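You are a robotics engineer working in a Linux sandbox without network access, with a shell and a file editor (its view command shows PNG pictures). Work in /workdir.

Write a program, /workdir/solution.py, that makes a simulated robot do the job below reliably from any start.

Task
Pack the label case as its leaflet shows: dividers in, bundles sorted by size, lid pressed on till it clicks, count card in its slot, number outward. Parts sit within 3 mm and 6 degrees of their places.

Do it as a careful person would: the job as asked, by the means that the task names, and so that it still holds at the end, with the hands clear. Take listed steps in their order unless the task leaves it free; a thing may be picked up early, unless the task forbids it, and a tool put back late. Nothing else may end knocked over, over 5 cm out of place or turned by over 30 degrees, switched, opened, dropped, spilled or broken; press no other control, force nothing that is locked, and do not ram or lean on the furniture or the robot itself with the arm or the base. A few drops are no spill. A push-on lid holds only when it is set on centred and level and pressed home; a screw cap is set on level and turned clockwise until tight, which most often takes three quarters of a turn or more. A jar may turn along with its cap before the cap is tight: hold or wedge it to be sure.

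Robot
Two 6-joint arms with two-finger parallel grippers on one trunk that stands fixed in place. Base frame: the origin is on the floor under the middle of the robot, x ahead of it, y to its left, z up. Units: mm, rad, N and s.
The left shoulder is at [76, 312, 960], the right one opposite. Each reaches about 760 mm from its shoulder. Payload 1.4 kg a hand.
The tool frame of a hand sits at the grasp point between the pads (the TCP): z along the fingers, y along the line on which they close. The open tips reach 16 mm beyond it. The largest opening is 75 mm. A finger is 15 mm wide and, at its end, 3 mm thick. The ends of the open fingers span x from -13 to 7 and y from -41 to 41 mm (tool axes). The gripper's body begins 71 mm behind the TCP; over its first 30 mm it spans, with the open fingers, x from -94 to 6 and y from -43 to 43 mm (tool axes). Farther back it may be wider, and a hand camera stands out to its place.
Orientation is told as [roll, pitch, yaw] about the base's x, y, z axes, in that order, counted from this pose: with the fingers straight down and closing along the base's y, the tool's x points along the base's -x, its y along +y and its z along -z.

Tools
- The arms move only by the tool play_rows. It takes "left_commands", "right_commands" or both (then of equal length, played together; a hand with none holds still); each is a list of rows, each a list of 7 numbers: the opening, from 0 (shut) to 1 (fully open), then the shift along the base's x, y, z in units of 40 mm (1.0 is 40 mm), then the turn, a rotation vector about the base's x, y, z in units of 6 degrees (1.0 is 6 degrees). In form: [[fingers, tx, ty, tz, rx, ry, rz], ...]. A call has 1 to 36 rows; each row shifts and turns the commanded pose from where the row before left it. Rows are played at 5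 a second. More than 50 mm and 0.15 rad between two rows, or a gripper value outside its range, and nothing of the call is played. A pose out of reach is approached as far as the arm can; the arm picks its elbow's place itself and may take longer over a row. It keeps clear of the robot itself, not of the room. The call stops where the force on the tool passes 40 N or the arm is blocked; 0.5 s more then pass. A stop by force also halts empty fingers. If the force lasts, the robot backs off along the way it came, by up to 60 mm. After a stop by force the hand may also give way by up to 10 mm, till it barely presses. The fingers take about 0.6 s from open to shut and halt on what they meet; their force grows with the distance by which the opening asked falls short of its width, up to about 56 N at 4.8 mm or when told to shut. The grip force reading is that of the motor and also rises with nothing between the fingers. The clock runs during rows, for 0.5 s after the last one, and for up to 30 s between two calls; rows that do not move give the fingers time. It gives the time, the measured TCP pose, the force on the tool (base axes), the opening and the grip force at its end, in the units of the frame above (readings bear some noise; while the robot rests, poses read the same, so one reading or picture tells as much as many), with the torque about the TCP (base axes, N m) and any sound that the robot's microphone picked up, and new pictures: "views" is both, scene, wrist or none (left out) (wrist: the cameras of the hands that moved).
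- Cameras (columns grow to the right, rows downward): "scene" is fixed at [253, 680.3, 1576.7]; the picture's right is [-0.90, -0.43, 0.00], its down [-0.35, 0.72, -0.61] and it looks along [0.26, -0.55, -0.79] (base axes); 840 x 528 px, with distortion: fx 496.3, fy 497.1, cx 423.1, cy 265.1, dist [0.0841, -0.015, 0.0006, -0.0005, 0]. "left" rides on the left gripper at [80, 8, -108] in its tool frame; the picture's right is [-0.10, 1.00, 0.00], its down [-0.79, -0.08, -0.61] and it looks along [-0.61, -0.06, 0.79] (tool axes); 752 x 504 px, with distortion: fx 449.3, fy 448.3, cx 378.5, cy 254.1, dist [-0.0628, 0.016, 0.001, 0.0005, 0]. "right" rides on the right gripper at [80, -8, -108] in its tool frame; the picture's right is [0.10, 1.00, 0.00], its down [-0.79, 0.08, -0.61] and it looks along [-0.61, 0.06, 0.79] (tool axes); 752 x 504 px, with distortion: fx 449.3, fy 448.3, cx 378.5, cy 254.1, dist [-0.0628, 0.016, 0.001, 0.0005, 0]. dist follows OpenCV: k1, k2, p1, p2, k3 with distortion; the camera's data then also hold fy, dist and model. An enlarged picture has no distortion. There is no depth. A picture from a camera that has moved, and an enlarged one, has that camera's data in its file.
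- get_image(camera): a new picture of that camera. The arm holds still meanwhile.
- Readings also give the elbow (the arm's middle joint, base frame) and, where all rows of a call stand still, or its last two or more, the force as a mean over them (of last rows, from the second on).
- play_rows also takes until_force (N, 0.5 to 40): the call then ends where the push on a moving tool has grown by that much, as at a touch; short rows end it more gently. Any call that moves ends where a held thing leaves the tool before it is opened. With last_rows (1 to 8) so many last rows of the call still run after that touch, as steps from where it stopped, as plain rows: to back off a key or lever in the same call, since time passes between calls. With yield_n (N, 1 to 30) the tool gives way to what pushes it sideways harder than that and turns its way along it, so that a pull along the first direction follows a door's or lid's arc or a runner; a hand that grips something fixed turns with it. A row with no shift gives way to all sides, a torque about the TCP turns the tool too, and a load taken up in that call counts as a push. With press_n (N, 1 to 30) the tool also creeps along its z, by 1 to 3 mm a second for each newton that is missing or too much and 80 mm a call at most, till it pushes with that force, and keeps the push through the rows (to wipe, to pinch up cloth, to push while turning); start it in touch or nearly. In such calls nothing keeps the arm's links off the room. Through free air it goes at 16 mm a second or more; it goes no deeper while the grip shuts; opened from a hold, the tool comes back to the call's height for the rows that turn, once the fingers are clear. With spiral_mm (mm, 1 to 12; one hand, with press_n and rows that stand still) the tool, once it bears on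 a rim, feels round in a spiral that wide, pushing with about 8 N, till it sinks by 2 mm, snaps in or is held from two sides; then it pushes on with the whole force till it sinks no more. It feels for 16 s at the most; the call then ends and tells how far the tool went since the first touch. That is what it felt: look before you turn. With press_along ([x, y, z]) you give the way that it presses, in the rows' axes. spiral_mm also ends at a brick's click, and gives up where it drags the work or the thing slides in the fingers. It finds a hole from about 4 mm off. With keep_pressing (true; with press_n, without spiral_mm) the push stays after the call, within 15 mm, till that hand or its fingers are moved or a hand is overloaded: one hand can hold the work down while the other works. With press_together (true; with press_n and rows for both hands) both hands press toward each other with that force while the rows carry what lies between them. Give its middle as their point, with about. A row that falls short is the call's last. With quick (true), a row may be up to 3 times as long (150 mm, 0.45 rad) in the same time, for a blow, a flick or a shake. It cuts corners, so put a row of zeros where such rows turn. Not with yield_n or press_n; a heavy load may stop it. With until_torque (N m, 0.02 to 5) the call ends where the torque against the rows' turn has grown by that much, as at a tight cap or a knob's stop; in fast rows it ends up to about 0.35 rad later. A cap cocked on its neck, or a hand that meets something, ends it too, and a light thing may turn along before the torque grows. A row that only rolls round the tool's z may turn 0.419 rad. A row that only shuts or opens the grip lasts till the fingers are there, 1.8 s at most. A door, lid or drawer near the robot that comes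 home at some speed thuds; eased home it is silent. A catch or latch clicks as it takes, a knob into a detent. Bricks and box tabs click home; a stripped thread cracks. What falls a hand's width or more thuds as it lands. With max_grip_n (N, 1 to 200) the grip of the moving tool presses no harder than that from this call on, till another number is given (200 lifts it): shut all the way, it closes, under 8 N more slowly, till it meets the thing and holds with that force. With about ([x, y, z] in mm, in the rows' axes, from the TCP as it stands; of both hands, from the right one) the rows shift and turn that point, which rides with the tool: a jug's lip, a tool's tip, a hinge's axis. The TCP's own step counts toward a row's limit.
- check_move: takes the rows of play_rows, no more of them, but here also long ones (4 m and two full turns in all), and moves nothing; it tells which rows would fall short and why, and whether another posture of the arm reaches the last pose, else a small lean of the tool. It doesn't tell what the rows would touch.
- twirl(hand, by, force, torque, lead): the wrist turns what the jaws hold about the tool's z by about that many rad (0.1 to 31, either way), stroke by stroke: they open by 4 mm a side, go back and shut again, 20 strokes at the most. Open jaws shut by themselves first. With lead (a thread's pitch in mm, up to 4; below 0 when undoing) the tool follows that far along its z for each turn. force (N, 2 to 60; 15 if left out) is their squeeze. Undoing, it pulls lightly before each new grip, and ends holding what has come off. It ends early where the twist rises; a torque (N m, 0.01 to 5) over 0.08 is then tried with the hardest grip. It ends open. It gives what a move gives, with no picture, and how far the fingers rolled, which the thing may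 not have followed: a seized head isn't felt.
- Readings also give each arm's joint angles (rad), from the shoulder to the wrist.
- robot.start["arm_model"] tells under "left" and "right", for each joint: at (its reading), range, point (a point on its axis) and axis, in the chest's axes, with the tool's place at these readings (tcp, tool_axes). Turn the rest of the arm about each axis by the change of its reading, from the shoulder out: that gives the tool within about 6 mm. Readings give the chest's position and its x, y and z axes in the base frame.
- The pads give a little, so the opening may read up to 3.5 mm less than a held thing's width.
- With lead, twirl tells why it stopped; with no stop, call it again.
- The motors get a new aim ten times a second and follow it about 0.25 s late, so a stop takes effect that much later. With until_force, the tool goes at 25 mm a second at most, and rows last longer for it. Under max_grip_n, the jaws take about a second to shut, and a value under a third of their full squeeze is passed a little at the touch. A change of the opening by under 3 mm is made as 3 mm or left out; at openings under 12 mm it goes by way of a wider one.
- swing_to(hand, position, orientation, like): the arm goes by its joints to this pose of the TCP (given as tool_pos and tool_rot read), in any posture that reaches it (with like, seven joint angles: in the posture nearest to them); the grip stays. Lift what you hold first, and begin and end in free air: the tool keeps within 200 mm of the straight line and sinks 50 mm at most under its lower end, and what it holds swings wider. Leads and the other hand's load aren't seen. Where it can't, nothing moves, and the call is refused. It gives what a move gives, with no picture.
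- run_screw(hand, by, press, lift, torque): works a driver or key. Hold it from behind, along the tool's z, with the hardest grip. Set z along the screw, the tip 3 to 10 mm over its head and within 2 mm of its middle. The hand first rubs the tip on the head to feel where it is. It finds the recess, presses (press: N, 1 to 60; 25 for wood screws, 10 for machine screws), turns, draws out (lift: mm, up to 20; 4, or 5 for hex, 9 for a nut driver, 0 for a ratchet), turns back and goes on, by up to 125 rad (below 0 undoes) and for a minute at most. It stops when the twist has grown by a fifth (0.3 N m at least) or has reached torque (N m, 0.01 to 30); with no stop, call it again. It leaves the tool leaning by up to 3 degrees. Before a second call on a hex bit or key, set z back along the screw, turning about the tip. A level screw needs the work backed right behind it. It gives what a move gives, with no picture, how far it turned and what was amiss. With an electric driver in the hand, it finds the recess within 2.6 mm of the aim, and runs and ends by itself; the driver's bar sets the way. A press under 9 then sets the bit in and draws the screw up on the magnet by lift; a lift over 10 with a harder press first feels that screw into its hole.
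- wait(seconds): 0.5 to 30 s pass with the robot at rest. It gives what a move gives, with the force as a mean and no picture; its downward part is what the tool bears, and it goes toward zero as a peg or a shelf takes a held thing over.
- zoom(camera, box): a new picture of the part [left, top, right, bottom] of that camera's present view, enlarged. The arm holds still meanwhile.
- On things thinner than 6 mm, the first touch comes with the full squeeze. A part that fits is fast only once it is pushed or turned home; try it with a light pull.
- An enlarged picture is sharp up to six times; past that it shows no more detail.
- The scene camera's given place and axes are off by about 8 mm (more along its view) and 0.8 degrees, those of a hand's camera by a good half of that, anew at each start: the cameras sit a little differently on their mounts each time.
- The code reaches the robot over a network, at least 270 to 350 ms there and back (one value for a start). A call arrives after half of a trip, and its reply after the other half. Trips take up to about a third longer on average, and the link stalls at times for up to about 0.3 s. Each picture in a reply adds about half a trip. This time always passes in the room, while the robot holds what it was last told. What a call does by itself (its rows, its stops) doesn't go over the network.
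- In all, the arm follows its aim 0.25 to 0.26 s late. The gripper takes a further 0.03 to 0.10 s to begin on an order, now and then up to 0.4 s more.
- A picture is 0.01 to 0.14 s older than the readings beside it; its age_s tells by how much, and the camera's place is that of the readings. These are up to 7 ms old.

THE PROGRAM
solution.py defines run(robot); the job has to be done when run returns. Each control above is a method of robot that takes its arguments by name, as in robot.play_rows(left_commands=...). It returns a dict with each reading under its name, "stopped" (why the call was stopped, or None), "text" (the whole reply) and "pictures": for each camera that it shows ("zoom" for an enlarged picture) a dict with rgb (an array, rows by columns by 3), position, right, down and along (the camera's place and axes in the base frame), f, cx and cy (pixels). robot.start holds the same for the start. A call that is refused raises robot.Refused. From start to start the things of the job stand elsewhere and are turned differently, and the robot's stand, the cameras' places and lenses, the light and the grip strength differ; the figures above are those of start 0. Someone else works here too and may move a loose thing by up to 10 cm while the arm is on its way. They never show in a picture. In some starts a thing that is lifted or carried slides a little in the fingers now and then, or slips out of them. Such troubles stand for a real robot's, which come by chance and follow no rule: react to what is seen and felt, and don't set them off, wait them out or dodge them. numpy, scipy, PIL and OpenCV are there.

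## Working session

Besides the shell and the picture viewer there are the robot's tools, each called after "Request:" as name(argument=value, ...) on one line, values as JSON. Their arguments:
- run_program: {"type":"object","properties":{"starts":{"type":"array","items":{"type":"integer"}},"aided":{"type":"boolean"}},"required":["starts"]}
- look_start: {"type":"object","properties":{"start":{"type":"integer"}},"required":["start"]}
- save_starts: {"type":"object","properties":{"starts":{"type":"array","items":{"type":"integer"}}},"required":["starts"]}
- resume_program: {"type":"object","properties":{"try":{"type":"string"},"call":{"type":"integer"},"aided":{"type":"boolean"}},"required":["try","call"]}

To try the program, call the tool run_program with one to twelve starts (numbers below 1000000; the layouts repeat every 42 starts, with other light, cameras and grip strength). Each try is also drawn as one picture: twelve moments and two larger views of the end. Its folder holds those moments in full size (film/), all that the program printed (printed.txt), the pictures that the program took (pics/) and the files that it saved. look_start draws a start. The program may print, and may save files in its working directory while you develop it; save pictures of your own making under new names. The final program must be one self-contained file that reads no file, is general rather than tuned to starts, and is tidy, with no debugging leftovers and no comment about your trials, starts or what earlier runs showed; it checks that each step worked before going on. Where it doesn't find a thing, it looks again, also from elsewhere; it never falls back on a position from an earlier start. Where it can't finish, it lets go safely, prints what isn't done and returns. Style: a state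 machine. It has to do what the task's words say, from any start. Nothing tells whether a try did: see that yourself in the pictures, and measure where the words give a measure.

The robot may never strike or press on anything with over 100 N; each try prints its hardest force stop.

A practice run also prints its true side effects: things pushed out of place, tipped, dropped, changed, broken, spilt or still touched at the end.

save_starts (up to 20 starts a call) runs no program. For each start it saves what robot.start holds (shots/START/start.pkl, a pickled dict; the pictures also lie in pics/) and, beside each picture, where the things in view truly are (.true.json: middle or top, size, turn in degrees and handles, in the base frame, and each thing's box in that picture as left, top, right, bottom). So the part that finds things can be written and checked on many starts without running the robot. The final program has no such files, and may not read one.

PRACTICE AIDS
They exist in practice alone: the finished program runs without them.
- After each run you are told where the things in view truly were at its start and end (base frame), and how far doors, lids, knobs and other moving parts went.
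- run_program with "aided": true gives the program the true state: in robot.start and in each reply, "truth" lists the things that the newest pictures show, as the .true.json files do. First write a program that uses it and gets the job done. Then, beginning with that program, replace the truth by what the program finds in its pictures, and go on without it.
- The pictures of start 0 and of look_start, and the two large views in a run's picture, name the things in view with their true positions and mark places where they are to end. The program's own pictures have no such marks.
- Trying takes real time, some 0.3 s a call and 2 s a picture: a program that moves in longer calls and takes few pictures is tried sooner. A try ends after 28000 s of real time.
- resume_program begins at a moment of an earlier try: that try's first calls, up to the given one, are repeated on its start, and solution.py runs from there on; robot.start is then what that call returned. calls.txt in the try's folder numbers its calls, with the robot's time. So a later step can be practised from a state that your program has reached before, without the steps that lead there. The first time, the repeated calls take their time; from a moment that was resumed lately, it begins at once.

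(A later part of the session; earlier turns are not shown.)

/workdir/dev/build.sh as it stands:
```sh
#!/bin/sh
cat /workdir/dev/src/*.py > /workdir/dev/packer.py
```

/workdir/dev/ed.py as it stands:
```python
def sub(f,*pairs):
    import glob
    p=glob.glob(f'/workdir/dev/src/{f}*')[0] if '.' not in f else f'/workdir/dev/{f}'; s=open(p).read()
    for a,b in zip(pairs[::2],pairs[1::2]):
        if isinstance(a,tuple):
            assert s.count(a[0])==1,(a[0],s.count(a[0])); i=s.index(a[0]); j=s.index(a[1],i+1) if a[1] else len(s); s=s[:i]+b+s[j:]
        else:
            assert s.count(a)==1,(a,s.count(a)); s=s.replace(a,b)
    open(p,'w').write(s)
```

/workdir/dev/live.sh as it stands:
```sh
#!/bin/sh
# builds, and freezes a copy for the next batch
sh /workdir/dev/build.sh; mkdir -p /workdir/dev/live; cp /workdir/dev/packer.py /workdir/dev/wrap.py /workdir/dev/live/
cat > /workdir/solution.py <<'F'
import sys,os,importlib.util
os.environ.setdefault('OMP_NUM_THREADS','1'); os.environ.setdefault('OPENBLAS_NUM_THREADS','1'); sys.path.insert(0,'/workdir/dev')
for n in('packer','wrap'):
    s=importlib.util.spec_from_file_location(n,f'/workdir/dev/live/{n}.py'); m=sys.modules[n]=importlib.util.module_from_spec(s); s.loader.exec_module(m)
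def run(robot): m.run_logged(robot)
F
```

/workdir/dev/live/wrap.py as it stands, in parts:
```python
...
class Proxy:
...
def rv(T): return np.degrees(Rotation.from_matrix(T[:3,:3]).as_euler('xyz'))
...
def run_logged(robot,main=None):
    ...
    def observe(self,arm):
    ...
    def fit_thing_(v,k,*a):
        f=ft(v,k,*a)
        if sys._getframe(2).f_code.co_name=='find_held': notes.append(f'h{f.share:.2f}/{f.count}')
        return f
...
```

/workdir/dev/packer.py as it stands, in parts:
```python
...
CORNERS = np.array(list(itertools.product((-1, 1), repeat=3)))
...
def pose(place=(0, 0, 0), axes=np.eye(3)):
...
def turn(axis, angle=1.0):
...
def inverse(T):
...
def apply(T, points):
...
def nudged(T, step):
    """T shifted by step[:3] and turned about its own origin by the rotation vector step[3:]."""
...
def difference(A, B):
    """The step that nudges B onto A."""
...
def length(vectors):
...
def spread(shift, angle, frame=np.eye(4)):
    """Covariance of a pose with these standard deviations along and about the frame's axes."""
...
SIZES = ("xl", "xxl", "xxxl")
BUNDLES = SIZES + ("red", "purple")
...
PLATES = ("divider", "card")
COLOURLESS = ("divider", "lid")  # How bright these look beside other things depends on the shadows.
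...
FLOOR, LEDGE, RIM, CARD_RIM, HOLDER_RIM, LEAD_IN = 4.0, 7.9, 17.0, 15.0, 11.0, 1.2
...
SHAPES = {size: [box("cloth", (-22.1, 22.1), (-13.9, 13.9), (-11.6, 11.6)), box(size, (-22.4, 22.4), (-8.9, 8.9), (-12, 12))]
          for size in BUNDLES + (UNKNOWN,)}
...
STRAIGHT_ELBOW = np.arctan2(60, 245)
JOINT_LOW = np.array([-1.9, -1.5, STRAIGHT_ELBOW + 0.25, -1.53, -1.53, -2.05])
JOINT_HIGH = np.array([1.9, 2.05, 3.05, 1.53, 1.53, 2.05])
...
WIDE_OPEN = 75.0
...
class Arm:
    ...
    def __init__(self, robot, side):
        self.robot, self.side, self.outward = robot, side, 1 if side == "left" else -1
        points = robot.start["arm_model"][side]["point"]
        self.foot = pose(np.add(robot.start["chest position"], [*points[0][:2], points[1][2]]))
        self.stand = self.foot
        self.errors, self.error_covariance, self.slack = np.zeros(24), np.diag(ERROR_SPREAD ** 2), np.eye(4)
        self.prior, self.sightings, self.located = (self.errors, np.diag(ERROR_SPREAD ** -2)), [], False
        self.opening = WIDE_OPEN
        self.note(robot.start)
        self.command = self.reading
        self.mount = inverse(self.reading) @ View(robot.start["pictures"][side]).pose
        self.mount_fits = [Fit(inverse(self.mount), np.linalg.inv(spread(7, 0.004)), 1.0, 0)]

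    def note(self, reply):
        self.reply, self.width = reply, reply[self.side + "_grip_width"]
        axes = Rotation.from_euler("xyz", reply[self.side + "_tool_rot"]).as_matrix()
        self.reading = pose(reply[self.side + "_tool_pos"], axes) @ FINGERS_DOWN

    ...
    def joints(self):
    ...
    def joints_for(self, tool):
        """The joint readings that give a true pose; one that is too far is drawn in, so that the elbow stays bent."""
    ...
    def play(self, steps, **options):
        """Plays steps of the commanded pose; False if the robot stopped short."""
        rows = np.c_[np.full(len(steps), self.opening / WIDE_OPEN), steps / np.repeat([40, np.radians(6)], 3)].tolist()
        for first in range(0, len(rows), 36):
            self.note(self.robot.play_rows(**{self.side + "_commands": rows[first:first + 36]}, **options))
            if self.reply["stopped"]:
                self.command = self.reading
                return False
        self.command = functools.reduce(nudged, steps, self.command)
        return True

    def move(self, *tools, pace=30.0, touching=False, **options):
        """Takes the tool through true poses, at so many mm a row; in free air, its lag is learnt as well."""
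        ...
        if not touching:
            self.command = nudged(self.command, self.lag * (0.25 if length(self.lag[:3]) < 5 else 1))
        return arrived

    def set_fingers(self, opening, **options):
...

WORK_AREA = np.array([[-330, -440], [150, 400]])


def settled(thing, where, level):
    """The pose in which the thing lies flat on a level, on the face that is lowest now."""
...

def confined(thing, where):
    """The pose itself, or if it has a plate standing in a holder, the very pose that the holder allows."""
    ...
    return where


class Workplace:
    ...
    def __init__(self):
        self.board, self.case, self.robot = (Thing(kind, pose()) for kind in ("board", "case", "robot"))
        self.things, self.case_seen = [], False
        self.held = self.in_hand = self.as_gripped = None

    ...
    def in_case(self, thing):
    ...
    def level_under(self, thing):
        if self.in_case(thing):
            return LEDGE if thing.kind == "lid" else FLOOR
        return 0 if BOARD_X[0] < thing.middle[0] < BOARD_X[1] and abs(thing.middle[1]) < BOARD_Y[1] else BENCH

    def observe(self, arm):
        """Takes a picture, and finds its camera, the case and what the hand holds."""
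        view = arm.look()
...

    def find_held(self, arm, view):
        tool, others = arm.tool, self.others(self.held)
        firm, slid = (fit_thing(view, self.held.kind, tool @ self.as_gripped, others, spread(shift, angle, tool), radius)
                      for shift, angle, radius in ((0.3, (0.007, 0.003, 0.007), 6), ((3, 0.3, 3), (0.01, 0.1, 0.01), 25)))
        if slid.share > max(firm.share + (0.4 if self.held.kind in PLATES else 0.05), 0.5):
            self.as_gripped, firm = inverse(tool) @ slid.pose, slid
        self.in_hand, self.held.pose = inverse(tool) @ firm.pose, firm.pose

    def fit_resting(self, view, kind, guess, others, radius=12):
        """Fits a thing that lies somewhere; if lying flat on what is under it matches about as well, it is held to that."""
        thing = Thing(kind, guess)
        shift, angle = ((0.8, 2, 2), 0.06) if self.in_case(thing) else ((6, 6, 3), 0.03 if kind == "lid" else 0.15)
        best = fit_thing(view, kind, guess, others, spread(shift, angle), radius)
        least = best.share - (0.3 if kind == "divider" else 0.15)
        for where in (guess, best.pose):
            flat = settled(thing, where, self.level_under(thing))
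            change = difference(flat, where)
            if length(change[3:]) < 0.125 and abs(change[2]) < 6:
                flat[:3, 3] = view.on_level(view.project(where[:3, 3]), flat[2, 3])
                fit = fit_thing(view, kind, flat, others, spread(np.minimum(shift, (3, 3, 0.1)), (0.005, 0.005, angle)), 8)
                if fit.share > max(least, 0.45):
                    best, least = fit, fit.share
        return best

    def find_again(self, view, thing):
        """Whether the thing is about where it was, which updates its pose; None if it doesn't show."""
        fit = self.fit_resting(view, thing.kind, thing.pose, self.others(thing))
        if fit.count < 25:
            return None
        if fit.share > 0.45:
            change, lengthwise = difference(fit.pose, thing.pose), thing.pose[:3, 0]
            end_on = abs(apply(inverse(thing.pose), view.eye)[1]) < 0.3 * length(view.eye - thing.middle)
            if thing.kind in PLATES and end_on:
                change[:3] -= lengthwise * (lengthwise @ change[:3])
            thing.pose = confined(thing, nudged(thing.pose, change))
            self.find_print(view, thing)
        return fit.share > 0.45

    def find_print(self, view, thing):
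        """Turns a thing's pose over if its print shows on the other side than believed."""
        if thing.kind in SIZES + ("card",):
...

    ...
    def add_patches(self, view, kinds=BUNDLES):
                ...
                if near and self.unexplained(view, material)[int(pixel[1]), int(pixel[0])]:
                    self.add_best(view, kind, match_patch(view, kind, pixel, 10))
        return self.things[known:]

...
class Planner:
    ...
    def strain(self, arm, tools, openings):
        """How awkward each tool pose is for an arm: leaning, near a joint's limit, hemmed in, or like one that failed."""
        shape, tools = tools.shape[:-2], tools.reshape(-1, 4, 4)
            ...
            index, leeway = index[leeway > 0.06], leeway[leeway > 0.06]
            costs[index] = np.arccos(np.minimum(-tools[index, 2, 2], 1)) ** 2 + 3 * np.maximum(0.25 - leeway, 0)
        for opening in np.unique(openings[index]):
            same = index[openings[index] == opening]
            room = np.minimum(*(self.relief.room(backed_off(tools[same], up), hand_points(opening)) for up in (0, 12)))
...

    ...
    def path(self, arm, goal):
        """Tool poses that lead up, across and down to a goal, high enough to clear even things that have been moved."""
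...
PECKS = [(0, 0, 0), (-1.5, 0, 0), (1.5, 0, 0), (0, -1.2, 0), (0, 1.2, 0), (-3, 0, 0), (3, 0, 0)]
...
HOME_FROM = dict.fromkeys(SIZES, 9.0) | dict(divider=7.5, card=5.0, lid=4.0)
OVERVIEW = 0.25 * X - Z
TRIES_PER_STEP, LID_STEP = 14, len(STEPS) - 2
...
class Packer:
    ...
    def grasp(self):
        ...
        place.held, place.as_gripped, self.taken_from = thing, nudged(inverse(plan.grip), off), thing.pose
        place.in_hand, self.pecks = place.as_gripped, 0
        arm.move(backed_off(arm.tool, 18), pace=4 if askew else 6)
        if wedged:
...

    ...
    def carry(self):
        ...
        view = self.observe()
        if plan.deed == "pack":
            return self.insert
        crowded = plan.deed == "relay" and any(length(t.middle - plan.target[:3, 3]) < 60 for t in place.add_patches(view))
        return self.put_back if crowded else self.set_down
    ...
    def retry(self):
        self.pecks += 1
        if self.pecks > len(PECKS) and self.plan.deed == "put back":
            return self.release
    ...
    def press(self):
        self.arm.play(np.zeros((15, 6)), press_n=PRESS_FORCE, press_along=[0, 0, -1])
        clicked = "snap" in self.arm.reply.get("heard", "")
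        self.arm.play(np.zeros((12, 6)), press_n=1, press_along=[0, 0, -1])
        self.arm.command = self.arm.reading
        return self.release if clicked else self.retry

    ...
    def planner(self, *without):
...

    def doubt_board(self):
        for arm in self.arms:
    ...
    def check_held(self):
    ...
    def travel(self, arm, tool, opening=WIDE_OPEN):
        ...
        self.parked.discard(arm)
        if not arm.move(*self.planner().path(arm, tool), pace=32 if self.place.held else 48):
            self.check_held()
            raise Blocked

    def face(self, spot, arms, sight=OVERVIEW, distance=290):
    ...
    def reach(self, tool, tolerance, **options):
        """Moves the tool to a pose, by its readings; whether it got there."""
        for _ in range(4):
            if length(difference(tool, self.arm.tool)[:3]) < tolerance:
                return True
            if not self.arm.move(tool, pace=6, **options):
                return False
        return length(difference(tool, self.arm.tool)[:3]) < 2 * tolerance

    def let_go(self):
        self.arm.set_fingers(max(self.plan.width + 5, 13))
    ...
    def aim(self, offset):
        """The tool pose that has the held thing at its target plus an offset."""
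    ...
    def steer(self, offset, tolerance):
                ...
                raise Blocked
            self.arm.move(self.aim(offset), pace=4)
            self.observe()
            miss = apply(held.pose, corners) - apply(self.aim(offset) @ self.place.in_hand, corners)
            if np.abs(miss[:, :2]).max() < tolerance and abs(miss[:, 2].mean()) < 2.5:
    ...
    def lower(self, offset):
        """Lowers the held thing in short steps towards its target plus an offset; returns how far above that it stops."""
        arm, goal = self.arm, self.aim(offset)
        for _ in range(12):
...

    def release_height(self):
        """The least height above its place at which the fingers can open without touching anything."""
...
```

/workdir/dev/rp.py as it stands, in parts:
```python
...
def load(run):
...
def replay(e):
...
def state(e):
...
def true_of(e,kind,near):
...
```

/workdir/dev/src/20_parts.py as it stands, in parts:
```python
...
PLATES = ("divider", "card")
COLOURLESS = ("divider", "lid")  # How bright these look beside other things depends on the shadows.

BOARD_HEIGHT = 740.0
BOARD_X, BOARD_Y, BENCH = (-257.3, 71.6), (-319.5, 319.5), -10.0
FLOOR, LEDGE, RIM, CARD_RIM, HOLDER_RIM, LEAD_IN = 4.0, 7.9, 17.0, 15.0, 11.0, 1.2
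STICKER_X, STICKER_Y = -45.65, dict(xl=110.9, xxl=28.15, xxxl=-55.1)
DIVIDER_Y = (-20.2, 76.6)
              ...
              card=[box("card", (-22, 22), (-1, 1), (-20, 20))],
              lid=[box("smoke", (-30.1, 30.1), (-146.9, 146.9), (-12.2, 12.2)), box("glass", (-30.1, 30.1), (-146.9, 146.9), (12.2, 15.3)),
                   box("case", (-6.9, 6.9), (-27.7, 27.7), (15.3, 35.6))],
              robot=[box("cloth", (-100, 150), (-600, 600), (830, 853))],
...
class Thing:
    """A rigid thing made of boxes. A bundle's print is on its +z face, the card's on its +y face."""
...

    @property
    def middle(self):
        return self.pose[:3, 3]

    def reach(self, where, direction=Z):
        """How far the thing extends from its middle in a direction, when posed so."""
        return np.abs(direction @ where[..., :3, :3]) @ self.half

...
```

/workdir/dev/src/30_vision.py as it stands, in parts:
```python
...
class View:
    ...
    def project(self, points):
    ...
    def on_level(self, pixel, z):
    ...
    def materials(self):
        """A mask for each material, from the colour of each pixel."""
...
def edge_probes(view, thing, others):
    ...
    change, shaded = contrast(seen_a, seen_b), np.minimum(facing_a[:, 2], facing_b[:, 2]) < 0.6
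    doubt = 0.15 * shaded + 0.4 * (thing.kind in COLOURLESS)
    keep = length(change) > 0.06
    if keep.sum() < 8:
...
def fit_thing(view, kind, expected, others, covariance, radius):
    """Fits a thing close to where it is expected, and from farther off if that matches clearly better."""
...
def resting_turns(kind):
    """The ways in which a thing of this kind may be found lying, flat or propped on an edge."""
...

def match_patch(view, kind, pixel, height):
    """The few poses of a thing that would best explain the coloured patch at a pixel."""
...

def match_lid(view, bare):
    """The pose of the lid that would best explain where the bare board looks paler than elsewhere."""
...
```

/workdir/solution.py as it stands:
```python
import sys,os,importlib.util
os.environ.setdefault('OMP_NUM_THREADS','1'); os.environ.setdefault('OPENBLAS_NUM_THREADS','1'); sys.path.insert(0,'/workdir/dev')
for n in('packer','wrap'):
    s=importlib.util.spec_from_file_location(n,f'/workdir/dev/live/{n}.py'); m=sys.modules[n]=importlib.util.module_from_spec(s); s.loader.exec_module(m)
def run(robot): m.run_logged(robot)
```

```bash
cd /workdir/dev && cp -r src src_bak5 && python - <<'E'
from ed import sub
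sub('20','''COLOURLESS = ("divider", "lid")  # How bright these look beside other things depends on the shadows.
''','')
sub('30','''    doubt = 0.15 * shaded + 0.4 * (thing.kind in COLOURLESS)
''','''    doubt = 0.15 * shaded + 0.4 * (thing.kind == "divider")  # How bright a divider looks depends on the shadows.
''',
('def match_patch','def match_lid'),'''def match_patch(view, kind, pixel, level):
    """The few poses of a thing that rests on a level that would best explain the coloured patch at a pixel."""
    shrink = min(1.0, length(view.on_level(pixel, level) - view.eye) / view.lens[0, 0])
    thing, boxes = Thing(kind, None), SHAPES[kind][:2 if kind in BUNDLES else 1]
    crop = np.array([[shrink, 0, 64 - shrink * pixel[0]], [0, shrink, 64 - shrink * pixel[1]]])
    evidence = [cv2.warpAffine((2 * view.materials[b.material].astype(np.float32) - 1) * view.free, crop, (128, 128))
                for b in boxes]
    found = []
    for turned in resting_turns(kind):
        height = level + thing.reach(turned)
        where = pose(view.on_level(pixel, height)) @ turned
        eye, drawing = apply(inverse(where), view.eye), np.zeros((80, 80), np.uint8)
        for index, b in enumerate(boxes):
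            corners = ((view.project(apply(where, CORNERS * b.half)) - pixel) * shrink + 40).round().astype(np.int32)
            for axis in (0, 2) if index else (0, 1, 2):
                if abs(eye[axis]) > b.half[axis]:
                    cv2.fillConvexPoly(drawing, cv2.convexHull(corners[CORNERS[:, axis] * eye[axis] > 0]), index + 1)
        scores = [cv2.matchTemplate(e, (drawing == index + 1).astype(np.float32), cv2.TM_CCORR) * (index + 1)
                  for index, e in enumerate(evidence)]
        _, best, _, at = cv2.minMaxLoc(sum(scores) * (scores[0] > 0))
        found.append((best, pose(view.on_level(pixel + (np.array(at) - 24) / shrink, height)) @ turned))
    return [where for score, where in sorted(found, key=lambda f: -f[0])[:3] if score > 100]


''')
sub('40','''        self.opening = WIDE_OPEN
        self.note(robot.start)''','''        self.opening, self.clicked = WIDE_OPEN, False
        self.note(robot.start)''',
'''        self.reply, self.width = reply, reply[self.side + "_grip_width"]
''','''        self.stopped, self.width = reply.get("stopped"), reply[self.side + "_grip_width"]
        self.clicked |= "snap" in reply.get("heard", "")
''','''            if self.reply["stopped"]:''','''            if self.stopped:''',
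'''    @property
    def robot_frame(self):''','''    @property
    def stretched(self):
        """Whether the elbow is so straight that the joints' friction may be taken for a push on the tool."""
        return self.joints[2] < STRETCHED_ELBOW

    @property
    def robot_frame(self):''',
'''JOINT_LOW = ''','''STRETCHED_ELBOW = STRAIGHT_ELBOW + 0.65
JOINT_LOW = ''')
sub('50',
'''WORK_AREA = np.array([[-330, -440], [150, 400]])
''','''WORK_AREA = np.array([[-330, -440], [150, 400]])
# Where to look for a bundle that has slid far between the pads.
SLIDES = np.array([(x, 0, z, 0, tip, 0) for x, z in ((0, 0), (-9, 0), (9, 0), (0, 8), (-18, 0), (18, 0)) for tip in (0, -0.3, 0.3)])
''',
'''def confined(''','''def caught(thing):
    """The poses that a thing would have if one end or side of it, or all of it, had caught on something."""
    feet = pose((np.array([X, -X, Y, -Y]) - Z) * thing.half)
    return [*(thing.pose @ feet @ turn(np.array([Y, -Y, -X, X]), 0.3) @ inverse(feet)), pose(12 * Z) @ thing.pose]


def confined(''',
'''            return LEDGE if thing.kind == "lid" else FLOOR
''','''            return LEDGE if thing.kind == "lid" else FLOOR
        for lid in self.things:
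            if lid.kind == "lid" != thing.kind and (np.abs(apply(inverse(lid.pose), thing.middle)) < lid.half)[:2].all():
                return lid.middle[2] + LID_TOP
''',
('    def find_held','    def find_print'),'''    def find_held(self, arm, view):
        """Fits the held thing as it was gripped, unless it clearly shows elsewhere between the pads."""
        tool, kind, others = arm.tool, self.held.kind, self.others(self.held)
        play = ((1, 0.3, 1), (0.007, 0.012, 0.007)) if kind == "lid" else (0.3, (0.007, 0.003, 0.007))
        best = fit_thing(view, kind, tool @ self.as_gripped, others, spread(*play, tool), 6)
        for slid in nudged(self.as_gripped, SLIDES):
            fit = fit_thing(view, kind, tool @ slid, others, spread((3, 0.3, 3), (0.01, 0.1, 0.01), tool), 25)
            if fit.share > max(best.share + (0.05 if kind in SIZES else 0.4), 0.6):
                self.as_gripped, best = inverse(tool) @ fit.pose, fit
            if best.share > 0.72 or kind not in SIZES:
                break
        self.in_hand, self.held.pose = inverse(tool) @ best.pose, best.pose
        self.held_seen = best.share > 0.5 or kind not in SIZES

    def fit_resting(self, view, kind, guess, others, radius=12):
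        """Fits a thing that lies somewhere; if lying flat on what is under it matches about as well, it is held to that."""
        thing = Thing(kind, guess)
        level, hemmed_in = self.level_under(thing), self.in_case(thing)
        shift, angle = ((0.8, 2, 2), 0.06) if hemmed_in else ((6, 6, 3), 0.03 if kind == "lid" else 0.15)
        best = fit_thing(view, kind, guess, others, spread(shift, angle), radius)
        if hemmed_in and kind != "lid" and best.share < 0.72 and best.count > 25:
            fits = [fit_thing(view, kind, where, others, spread(4, 0.1), radius) for where in caught(thing)]
            best = max([best] + fits, key=lambda fit: fit.share)
        if best.pose[2, 3] - thing.reach(best.pose) < level - 5:
            best = best._replace(share=0)
        least = best.share - 0.15
        for where in (guess, best.pose):
            flat = settled(thing, where, level)
            change = difference(flat, where)
            if length(change[3:]) < 0.125 and abs(change[2]) < 6:
                flat[:3, 3] = view.on_level(view.project(where[:3, 3]), flat[2, 3])
                fit = fit_thing(view, kind, flat, others, spread(np.minimum(shift, (3, 3, 0.1)), (0.005, 0.005, angle)), 8)
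                if fit.share > max(least, 0.45):
                    best, least = fit, fit.share
        return best._replace(share=0) if hemmed_in and kind in SIZES and best.share < 0.62 else best

    def find_again(self, view, thing):
        """Whether the thing is about where it was, which updates its pose; None if it doesn't show."""
        fit = self.fit_resting(view, thing.kind, thing.pose, self.others(thing))
        if fit.count < 25:
            return None
        if fit.share > 0.45:
            change, lengthwise = difference(fit.pose, thing.pose), thing.pose[:3, 0]
            end_on = abs(apply(inverse(thing.pose), view.eye)[1]) < 0.3 * length(view.eye - thing.middle)
            if thing.kind in PLATES and end_on:
                change[:3] -= lengthwise * (lengthwise @ change[:3])
            thing.pose = confined(thing, nudged(thing.pose, change))
            self.find_print(view, thing)
        return fit.share > 0.45

''',
'''        self.things, self.case_seen = [], False
''','''        self.things, self.case_seen, self.held_seen = [], False, False
''',
'''match_patch(view, kind, pixel, 10))''','''match_patch(view, kind, pixel, self.level_under(Thing(kind, pose(spot)))))''')
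sub('20','''FLOOR, LEDGE, RIM, CARD_RIM, HOLDER_RIM, LEAD_IN = 4.0, 7.9, 17.0, 15.0, 11.0, 1.2
''','''FLOOR, LEDGE, RIM, CARD_RIM, HOLDER_RIM, LEAD_IN, LID_TOP = 4.0, 7.9, 17.0, 15.0, 11.0, 1.2, 15.3
''','(12.2, 15.3)','(12.2, LID_TOP)','(15.3, 35.6)','(LID_TOP, 35.6)')
sub('60','''+ 3 * np.maximum(0.25 - leeway, 0)
''','''+ 3 * np.maximum(0.25 - leeway, 0)
            costs[index] += 3 * np.maximum(STRETCHED_ELBOW - arm.joints_for(tools[index])[:, 2], 0)
''','leaning, near a joint','leaning, stretched, near a joint')
sub('70','''OVERVIEW = ''','''SHAKE = np.diff([(r * np.cos(a), r * np.sin(a), 0, 0, 0, 0) for a, r in enumerate([0] + [2.5] * 7 + [4] * 7 + [0])], axis=0)
OVERVIEW = ''',
'''        place.in_hand, self.pecks = place.as_gripped, 0
''','''        place.in_hand, self.pecks, arm.clicked = place.as_gripped, 0, False
''',
'''        if plan.deed == "pack":
            return self.insert
''','''        if plan.deed == "pack":
            return self.insert if place.held_seen else self.put_back
''',
'''        self.pecks += 1
        if self.pecks > len(PECKS) and''','''        if self.lid_home():
            return self.press
        self.pecks += 1
        if self.pecks > len(PECKS) and''',
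'''        clicked = "snap" in self.arm.reply.get("heard", "")
''','','''return self.release if clicked else self.retry''','''return self.release if self.lid_home() else self.retry''',
'''    def doubt_board(self):''','''    def lid_home(self):
        return self.arm.clicked and self.place.held.kind == "lid"

    def doubt_board(self):''',
'''        if not arm.move(*self.planner().path(arm, tool), pace=32 if self.place.held else 48):
            self.check_held()
            raise Blocked
''','''        for _ in range(4):
            if arm.move(*self.planner().path(arm, tool), pace=32 if self.place.held else 48):
                return
            self.check_held()
            if not arm.stretched:
                break
        raise Blocked
''',
'''            if not self.arm.move(tool, pace=6, **options):
''','''            if not self.arm.move(tool, pace=6, **options) and not self.arm.stretched:
''',
'''            self.arm.move(self.aim(offset), pace=4)
            self.observe()
''','''            self.arm.move(self.aim(offset), pace=4, touching=True)
            if self.arm.lag[2] > 5.5 or self.lid_home():
                raise Blocked
            self.arm.learn_lag()
            self.observe()
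''',
('''        arm, goal = self.arm, self.aim(offset)''','''    def release_height'''),'''        arm, goal, shakes = self.arm, self.aim(offset), [SHAKE] * (self.place.held.kind not in SIZES)
        for _ in range(14):
            above, lag = arm.tool[2, 3] - goal[2, 3], arm.lag[2]
            if lag > 4 and above > 5 and shakes:
                arm.play(shakes.pop())
            elif lag > 4 or above < 0.7:
                break
            else:
                arm.move(pose((above - lag - np.clip(above, 1, 3)) * Z) @ goal, touching=True)
            self.check_held()
        self.observe()
        return above

''','''towards its target plus an offset; returns how far above that it stops."""''','''towards its target plus an offset, shaking it once if it catches.

        Returns how far above that it stops.
        """''')
sub('40','''            self.command = nudged(self.command, self.lag * (0.25 if length(self.lag[:3]) < 5 else 1))
        return arrived
''','''            self.learn_lag()
        return arrived

    def learn_lag(self):
        self.command = nudged(self.command, self.lag * (0.25 if length(self.lag[:3]) < 5 else 1))
''')
sub('wrap.py',"if sys._getframe(2).f_code.co_name=='find_held'","if sys._getframe(1).f_code.co_name=='find_held'")
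E
sh build.sh; cat > r1.py <<'E'
# replays held looks: run:idx ...
from rp import *
for s in sys.argv[1:]:
    r,i=s.split(':'); L=load(r.replace('_','_start')); 
    for i in (range(int(i.split('-')[0]),int(i.split('-')[-1])+1)):
        e=L[i]; t=time.time(); w0,_=state(e); w,a,v=replay(e)
        if w.held: d=difference(w.as_gripped,w0.as_gripped); print(r,i,w.held.kind,w.held_seen,'slide',d[:3],np.degrees(d[4]).round(),'ERR',w.held.middle-true_of(e,w.held.kind,w.held.middle),'%.1fs'%(time.time()-t))
        else:
            for th in w.things:
                if w.in_case(th) and (not th.packed or th.kind=='divider'):
                    f=w.fit_resting(v,th.kind,th.pose,w.others(th)); tr=true_of(e,th.kind,th.middle); print(r,i,e['st'],th.kind,'%.2f/%d'%(f.share,f.count),f.pose[:3,3].round(1),rv(f.pose).round(),'ERR',tr is not None and (f.pose[:3,3]-tr).round(1))
E
python r1.py 023_63:61-71 021_59:28-31 023_131:44-48 023_131:147-148 023_131:255 023_86:140
```

```text
023_63 61 xxl True slide [-19.01   0.39  -4.35] -2.0 ERR [ 1.64 -0.4  -0.44] 0.5s
023_63 62 xxl True slide [-18.98   0.4   -4.38] -2.0 ERR [ 1.08 -0.05 -0.76] 0.5s
023_63 63 xxl True slide [-18.91   0.39  -4.47] -2.0 ERR [ 1.05 -0.27 -0.12] 0.5s
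023_63 64 xxl True slide [-17.87   0.19  -3.31] 1.0 ERR [ 0.58 -1.08 -2.07] 0.3s
023_63 65 xxl True slide [-18.91   0.35  -4.1 ] -3.0 ERR [ 1.46 -0.64 -0.8 ] 0.4s
023_63 66 xxl True slide [-19.08   0.36  -4.31] -2.0 ERR [ 1.11  0.02 -0.64] 0.4s
023_63 67 verify xxl 0.00/120 [ 6.9 28.3 21.4] [ -1. -12.   1.] ERR [-2.5 -0.7 -2.6]
023_63 67 verify divider 0.76/63 [ -1.1 -20.4  17. ] [ 0. -0.  0.] ERR [ 0.5 -0.4 -0. ]
023_63 67 verify divider 0.71/59 [ 0.9 76.7 17. ] [ 0. -0. -1.] ERR [ 0.5 -0.3 -0. ]
023_63 68 verify xxl 0.00/91 [-1.  25.4 16. ] [  0.  -0. -14.] ERR [-10.4  -3.6  -8. ]
023_63 68 verify divider 0.95/56 [ -0.6 -20.6  17. ] [-0.  0. -0.] ERR [ 1.  -0.6 -0. ]
023_63 68 verify divider 0.86/42 [-0.1 76.2 17. ] [ 0. -0.  1.] ERR [-0.5 -0.8  0. ]
023_63 69 verify xxl 0.67/125 [ 9.9 27.3 24.1] [-3.  3. -1.] ERR [ 0.5 -1.7  0.1]
023_63 69 verify divider 0.79/86 [ -1.2 -21.1  17. ] [ 0. -0.  0.] ERR [ 0.4 -1.1 -0. ]
023_63 69 verify divider 0.77/65 [-0.3 76.  17. ] [-0. -0. -1.] ERR [-0.7 -1.   0. ]
023_63 70 verify xxl 0.69/124 [ 9.6 27.4 23.8] [-3.  5. -1.] ERR [ 0.2 -1.6 -0.2]
023_63 70 verify divider 0.76/84 [ -1.1 -21.   17. ] [ 0. -0.  0.] ERR [ 0.5 -1.   0. ]
023_63 70 verify divider 0.77/62 [-0.2 76.  17. ] [-0. -0. -1.] ERR [-0.6 -1.   0. ]
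023_63 71 approach xxl 0.79/130 [ 7.9 26.5 26.7] [-1. -5.  1.] ERR [-1.5 -2.5  2.7]
023_63 71 approach divider 0.79/76 [ -0.8 -22.3  17. ] [ 0. -0.  0.] ERR [ 0.8 -2.3  0. ]
023_63 71 approach divider 0.95/42 [ 0.1 74.5 17. ] [ 0. -0. -0.] ERR [-0.3 -2.5  0. ]
021_59 28 xl True slide [-0.62  0.08 -7.22] -2.0 ERR [ 0.28 -0.46 -1.28] 0.1s
021_59 29 xl True slide [-0.31  0.02 -0.63] -3.0 ERR [ 0.63  0.24 -1.71] 0.1s
021_59 30 xl True slide [ 1.16 -0.17 -3.55] -23.0 ERR [-1.48 -0.05 -1.66] 0.5s
021_59 31 xl True slide [ 0.93  0.05 -1.77] -18.0 ERR [-0.04  0.17 -0.99] 0.5s
023_131 44 approach divider 0.00/0 [-29.6  -1.1  17. ] [0. 0. 1.] ERR [-2.  -0.1 -6. ]
023_131 44 approach divider 0.00/0 [-30.6  95.7  17. ] [0. 0. 1.] ERR [ 1.  -0.3  0. ]
023_131 45 xl True slide [0. 0. 0.] 0.0 ERR [ 0.62  0.47 -0.44] 0.2s
023_131 46 xl True slide [0. 0. 0.] 0.0 ERR [-0.09 -0.26 -0.08] 0.2s
023_131 47 xl True slide [0. 0. 0.] 0.0 ERR [ 0.21 -0.41  0.05] 0.1s
023_131 48 xl True slide [0. 0. 0.] 0.0 ERR [ 0.12  0.33 -0.15] 0.1s
023_131 147 verify xxxl 0.93/72 [-31.1 -20.8  23.6] [  0. -21.   1.] ERR [ 0.5  0.2 -0.4]
023_131 147 verify divider 0.52/61 [-31.3  -0.7  16.9] [22. -0.  2.] ERR [-12.7  13.3   1.9]
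023_131 147 verify divider 0.88/26 [-30.3  96.5  17. ] [ 0. -0.  0.] ERR [1.3 0.5 0. ]
023_131 148 verify xxxl 0.86/98 [-30.2 -22.4  22.7] [ -0. -23.   2.] ERR [ 1.4 -1.4 -1.3]
023_131 148 verify divider 0.57/30 [-31.    1.6  15.9] [-17.  -4.  -2.] ERR [-12.4  15.6   0.9]
023_131 148 verify divider 0.91/11 [-30.6  95.4  17. ] [0. 0. 3.] ERR [ 1.  -0.6 -0. ]
023_131 255 verify divider 0.00/64 [-31.9  -2.7  10.8] [15.  4.  3.] ERR [-17.3  25.3  -3.2]
023_131 255 verify divider 1.00/36 [-29.6  94.8  17. ] [ 0. -0. -0.] ERR [ 1.  -1.2 -0. ]
023_131 255 verify xxxl 0.87/116 [-29.7 -22.3  28.2] [-0. -2.  1.] ERR [ 1.9 -1.3 -0.8]
023_86 140 inspect divider 0.64/99 [-48.3  37.1  20.6] [-11.  16.   1.] ERR [ 1.3 -1.9  3.6]
023_86 140 inspect divider 0.85/60 [-51.4 135.   17. ] [ 0. -0. -0.] ERR [ 0.2  0.  -0. ]
```

```bash
cd /workdir/dev && python - <<'E'
from ed import sub
sub('50','''        return best._replace(share=0) if hemmed_in and kind in SIZES and best.share < 0.62 else best
''','''        return best._replace(share=0) if hemmed_in and best.share < SHARE_IN_CASE.get(kind, 0.62) else best
''','''# Where to look for''','''# Among the many edges of the case, a thing has to match this well to be believed.
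SHARE_IN_CASE = dict(divider=0.58, card=0.5, lid=0.45)
# Where to look for''')
E
sh live.sh; cat t4.sh; (timeout 560 sh t4.sh 21 5 12 2 29 0 2>&1 | cut -c1-250)
```

```text
#!/bin/sh
cd /workdir; echo "$@" | xargs -n 1 -P 2 python3 dev/t4.py
21 485,100: d=L24 d=L18s6 x2=L18 x2=L15 x3=L18 x3=L21 x3=L36 x4=L27 x4=L30 x4=R36 x4=L56t14R30 l=L24 c=L24t4 9s
5 585,100: [lid L18 -163,-30,0] [case L36 -57,20,0] d=L30s16 d=L42eL24s16 x2=L24 x2=L48 x3=L27 x3=L27 x3=R33L51 x4=L33 x4=L36 x4=L42 x4=R42 l=L30 [turn L30 -120,60,0] c=L15s6 [home L45 0,0,0] 12s
2 535,-100: [lid R6 -142,-30,0] [case L45 -48,60,0] d=L27s6R39 d=L27s16 x2=L27 x2=R51 x3=L33 x3=R33 x3=R10R30 x4=R24 x4=R21 x4=R21 x4=R33s6 l=R30 [turn R30 -90,30,-20] c=L30t4 [home R33 0,0,0] 12s
12 585,50: [lid L18 -166,-30,0] [case L39 -72,30,0] d=L33s16 d=L42eL24s16 x2=L24 x2=L36 x3=L27 x3=L20L26t14L27 x3=R33R54 x4=L36 x4=L39 x4=R36 x4=R33 l=L30 [turn L33 -120,30,-20] c=L0s6 [home L51 0,0,0] 32s
29 385,0: d=L18 d=L3 x2=L0 x2=R15L0 x3=L6 x3=R18 x3=R9R15 x4=R9 x4=R12 x4=R0 x4=R30R0 l=L15 c=L24 25s
0 535,0: [lid L18 -157,-30,0] [case L30 -45,30,0] d=L30s6t4 d=L24s16 x2=L21 x2=L54 x3=L24 x3=L36 x3=R39s6 x4=R33 x4=R36 x4=R27 x4=R26t14R24 l=L33 [turn L33 -120,60,0] c=L21 [home L48 0,0,0] 11s
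```

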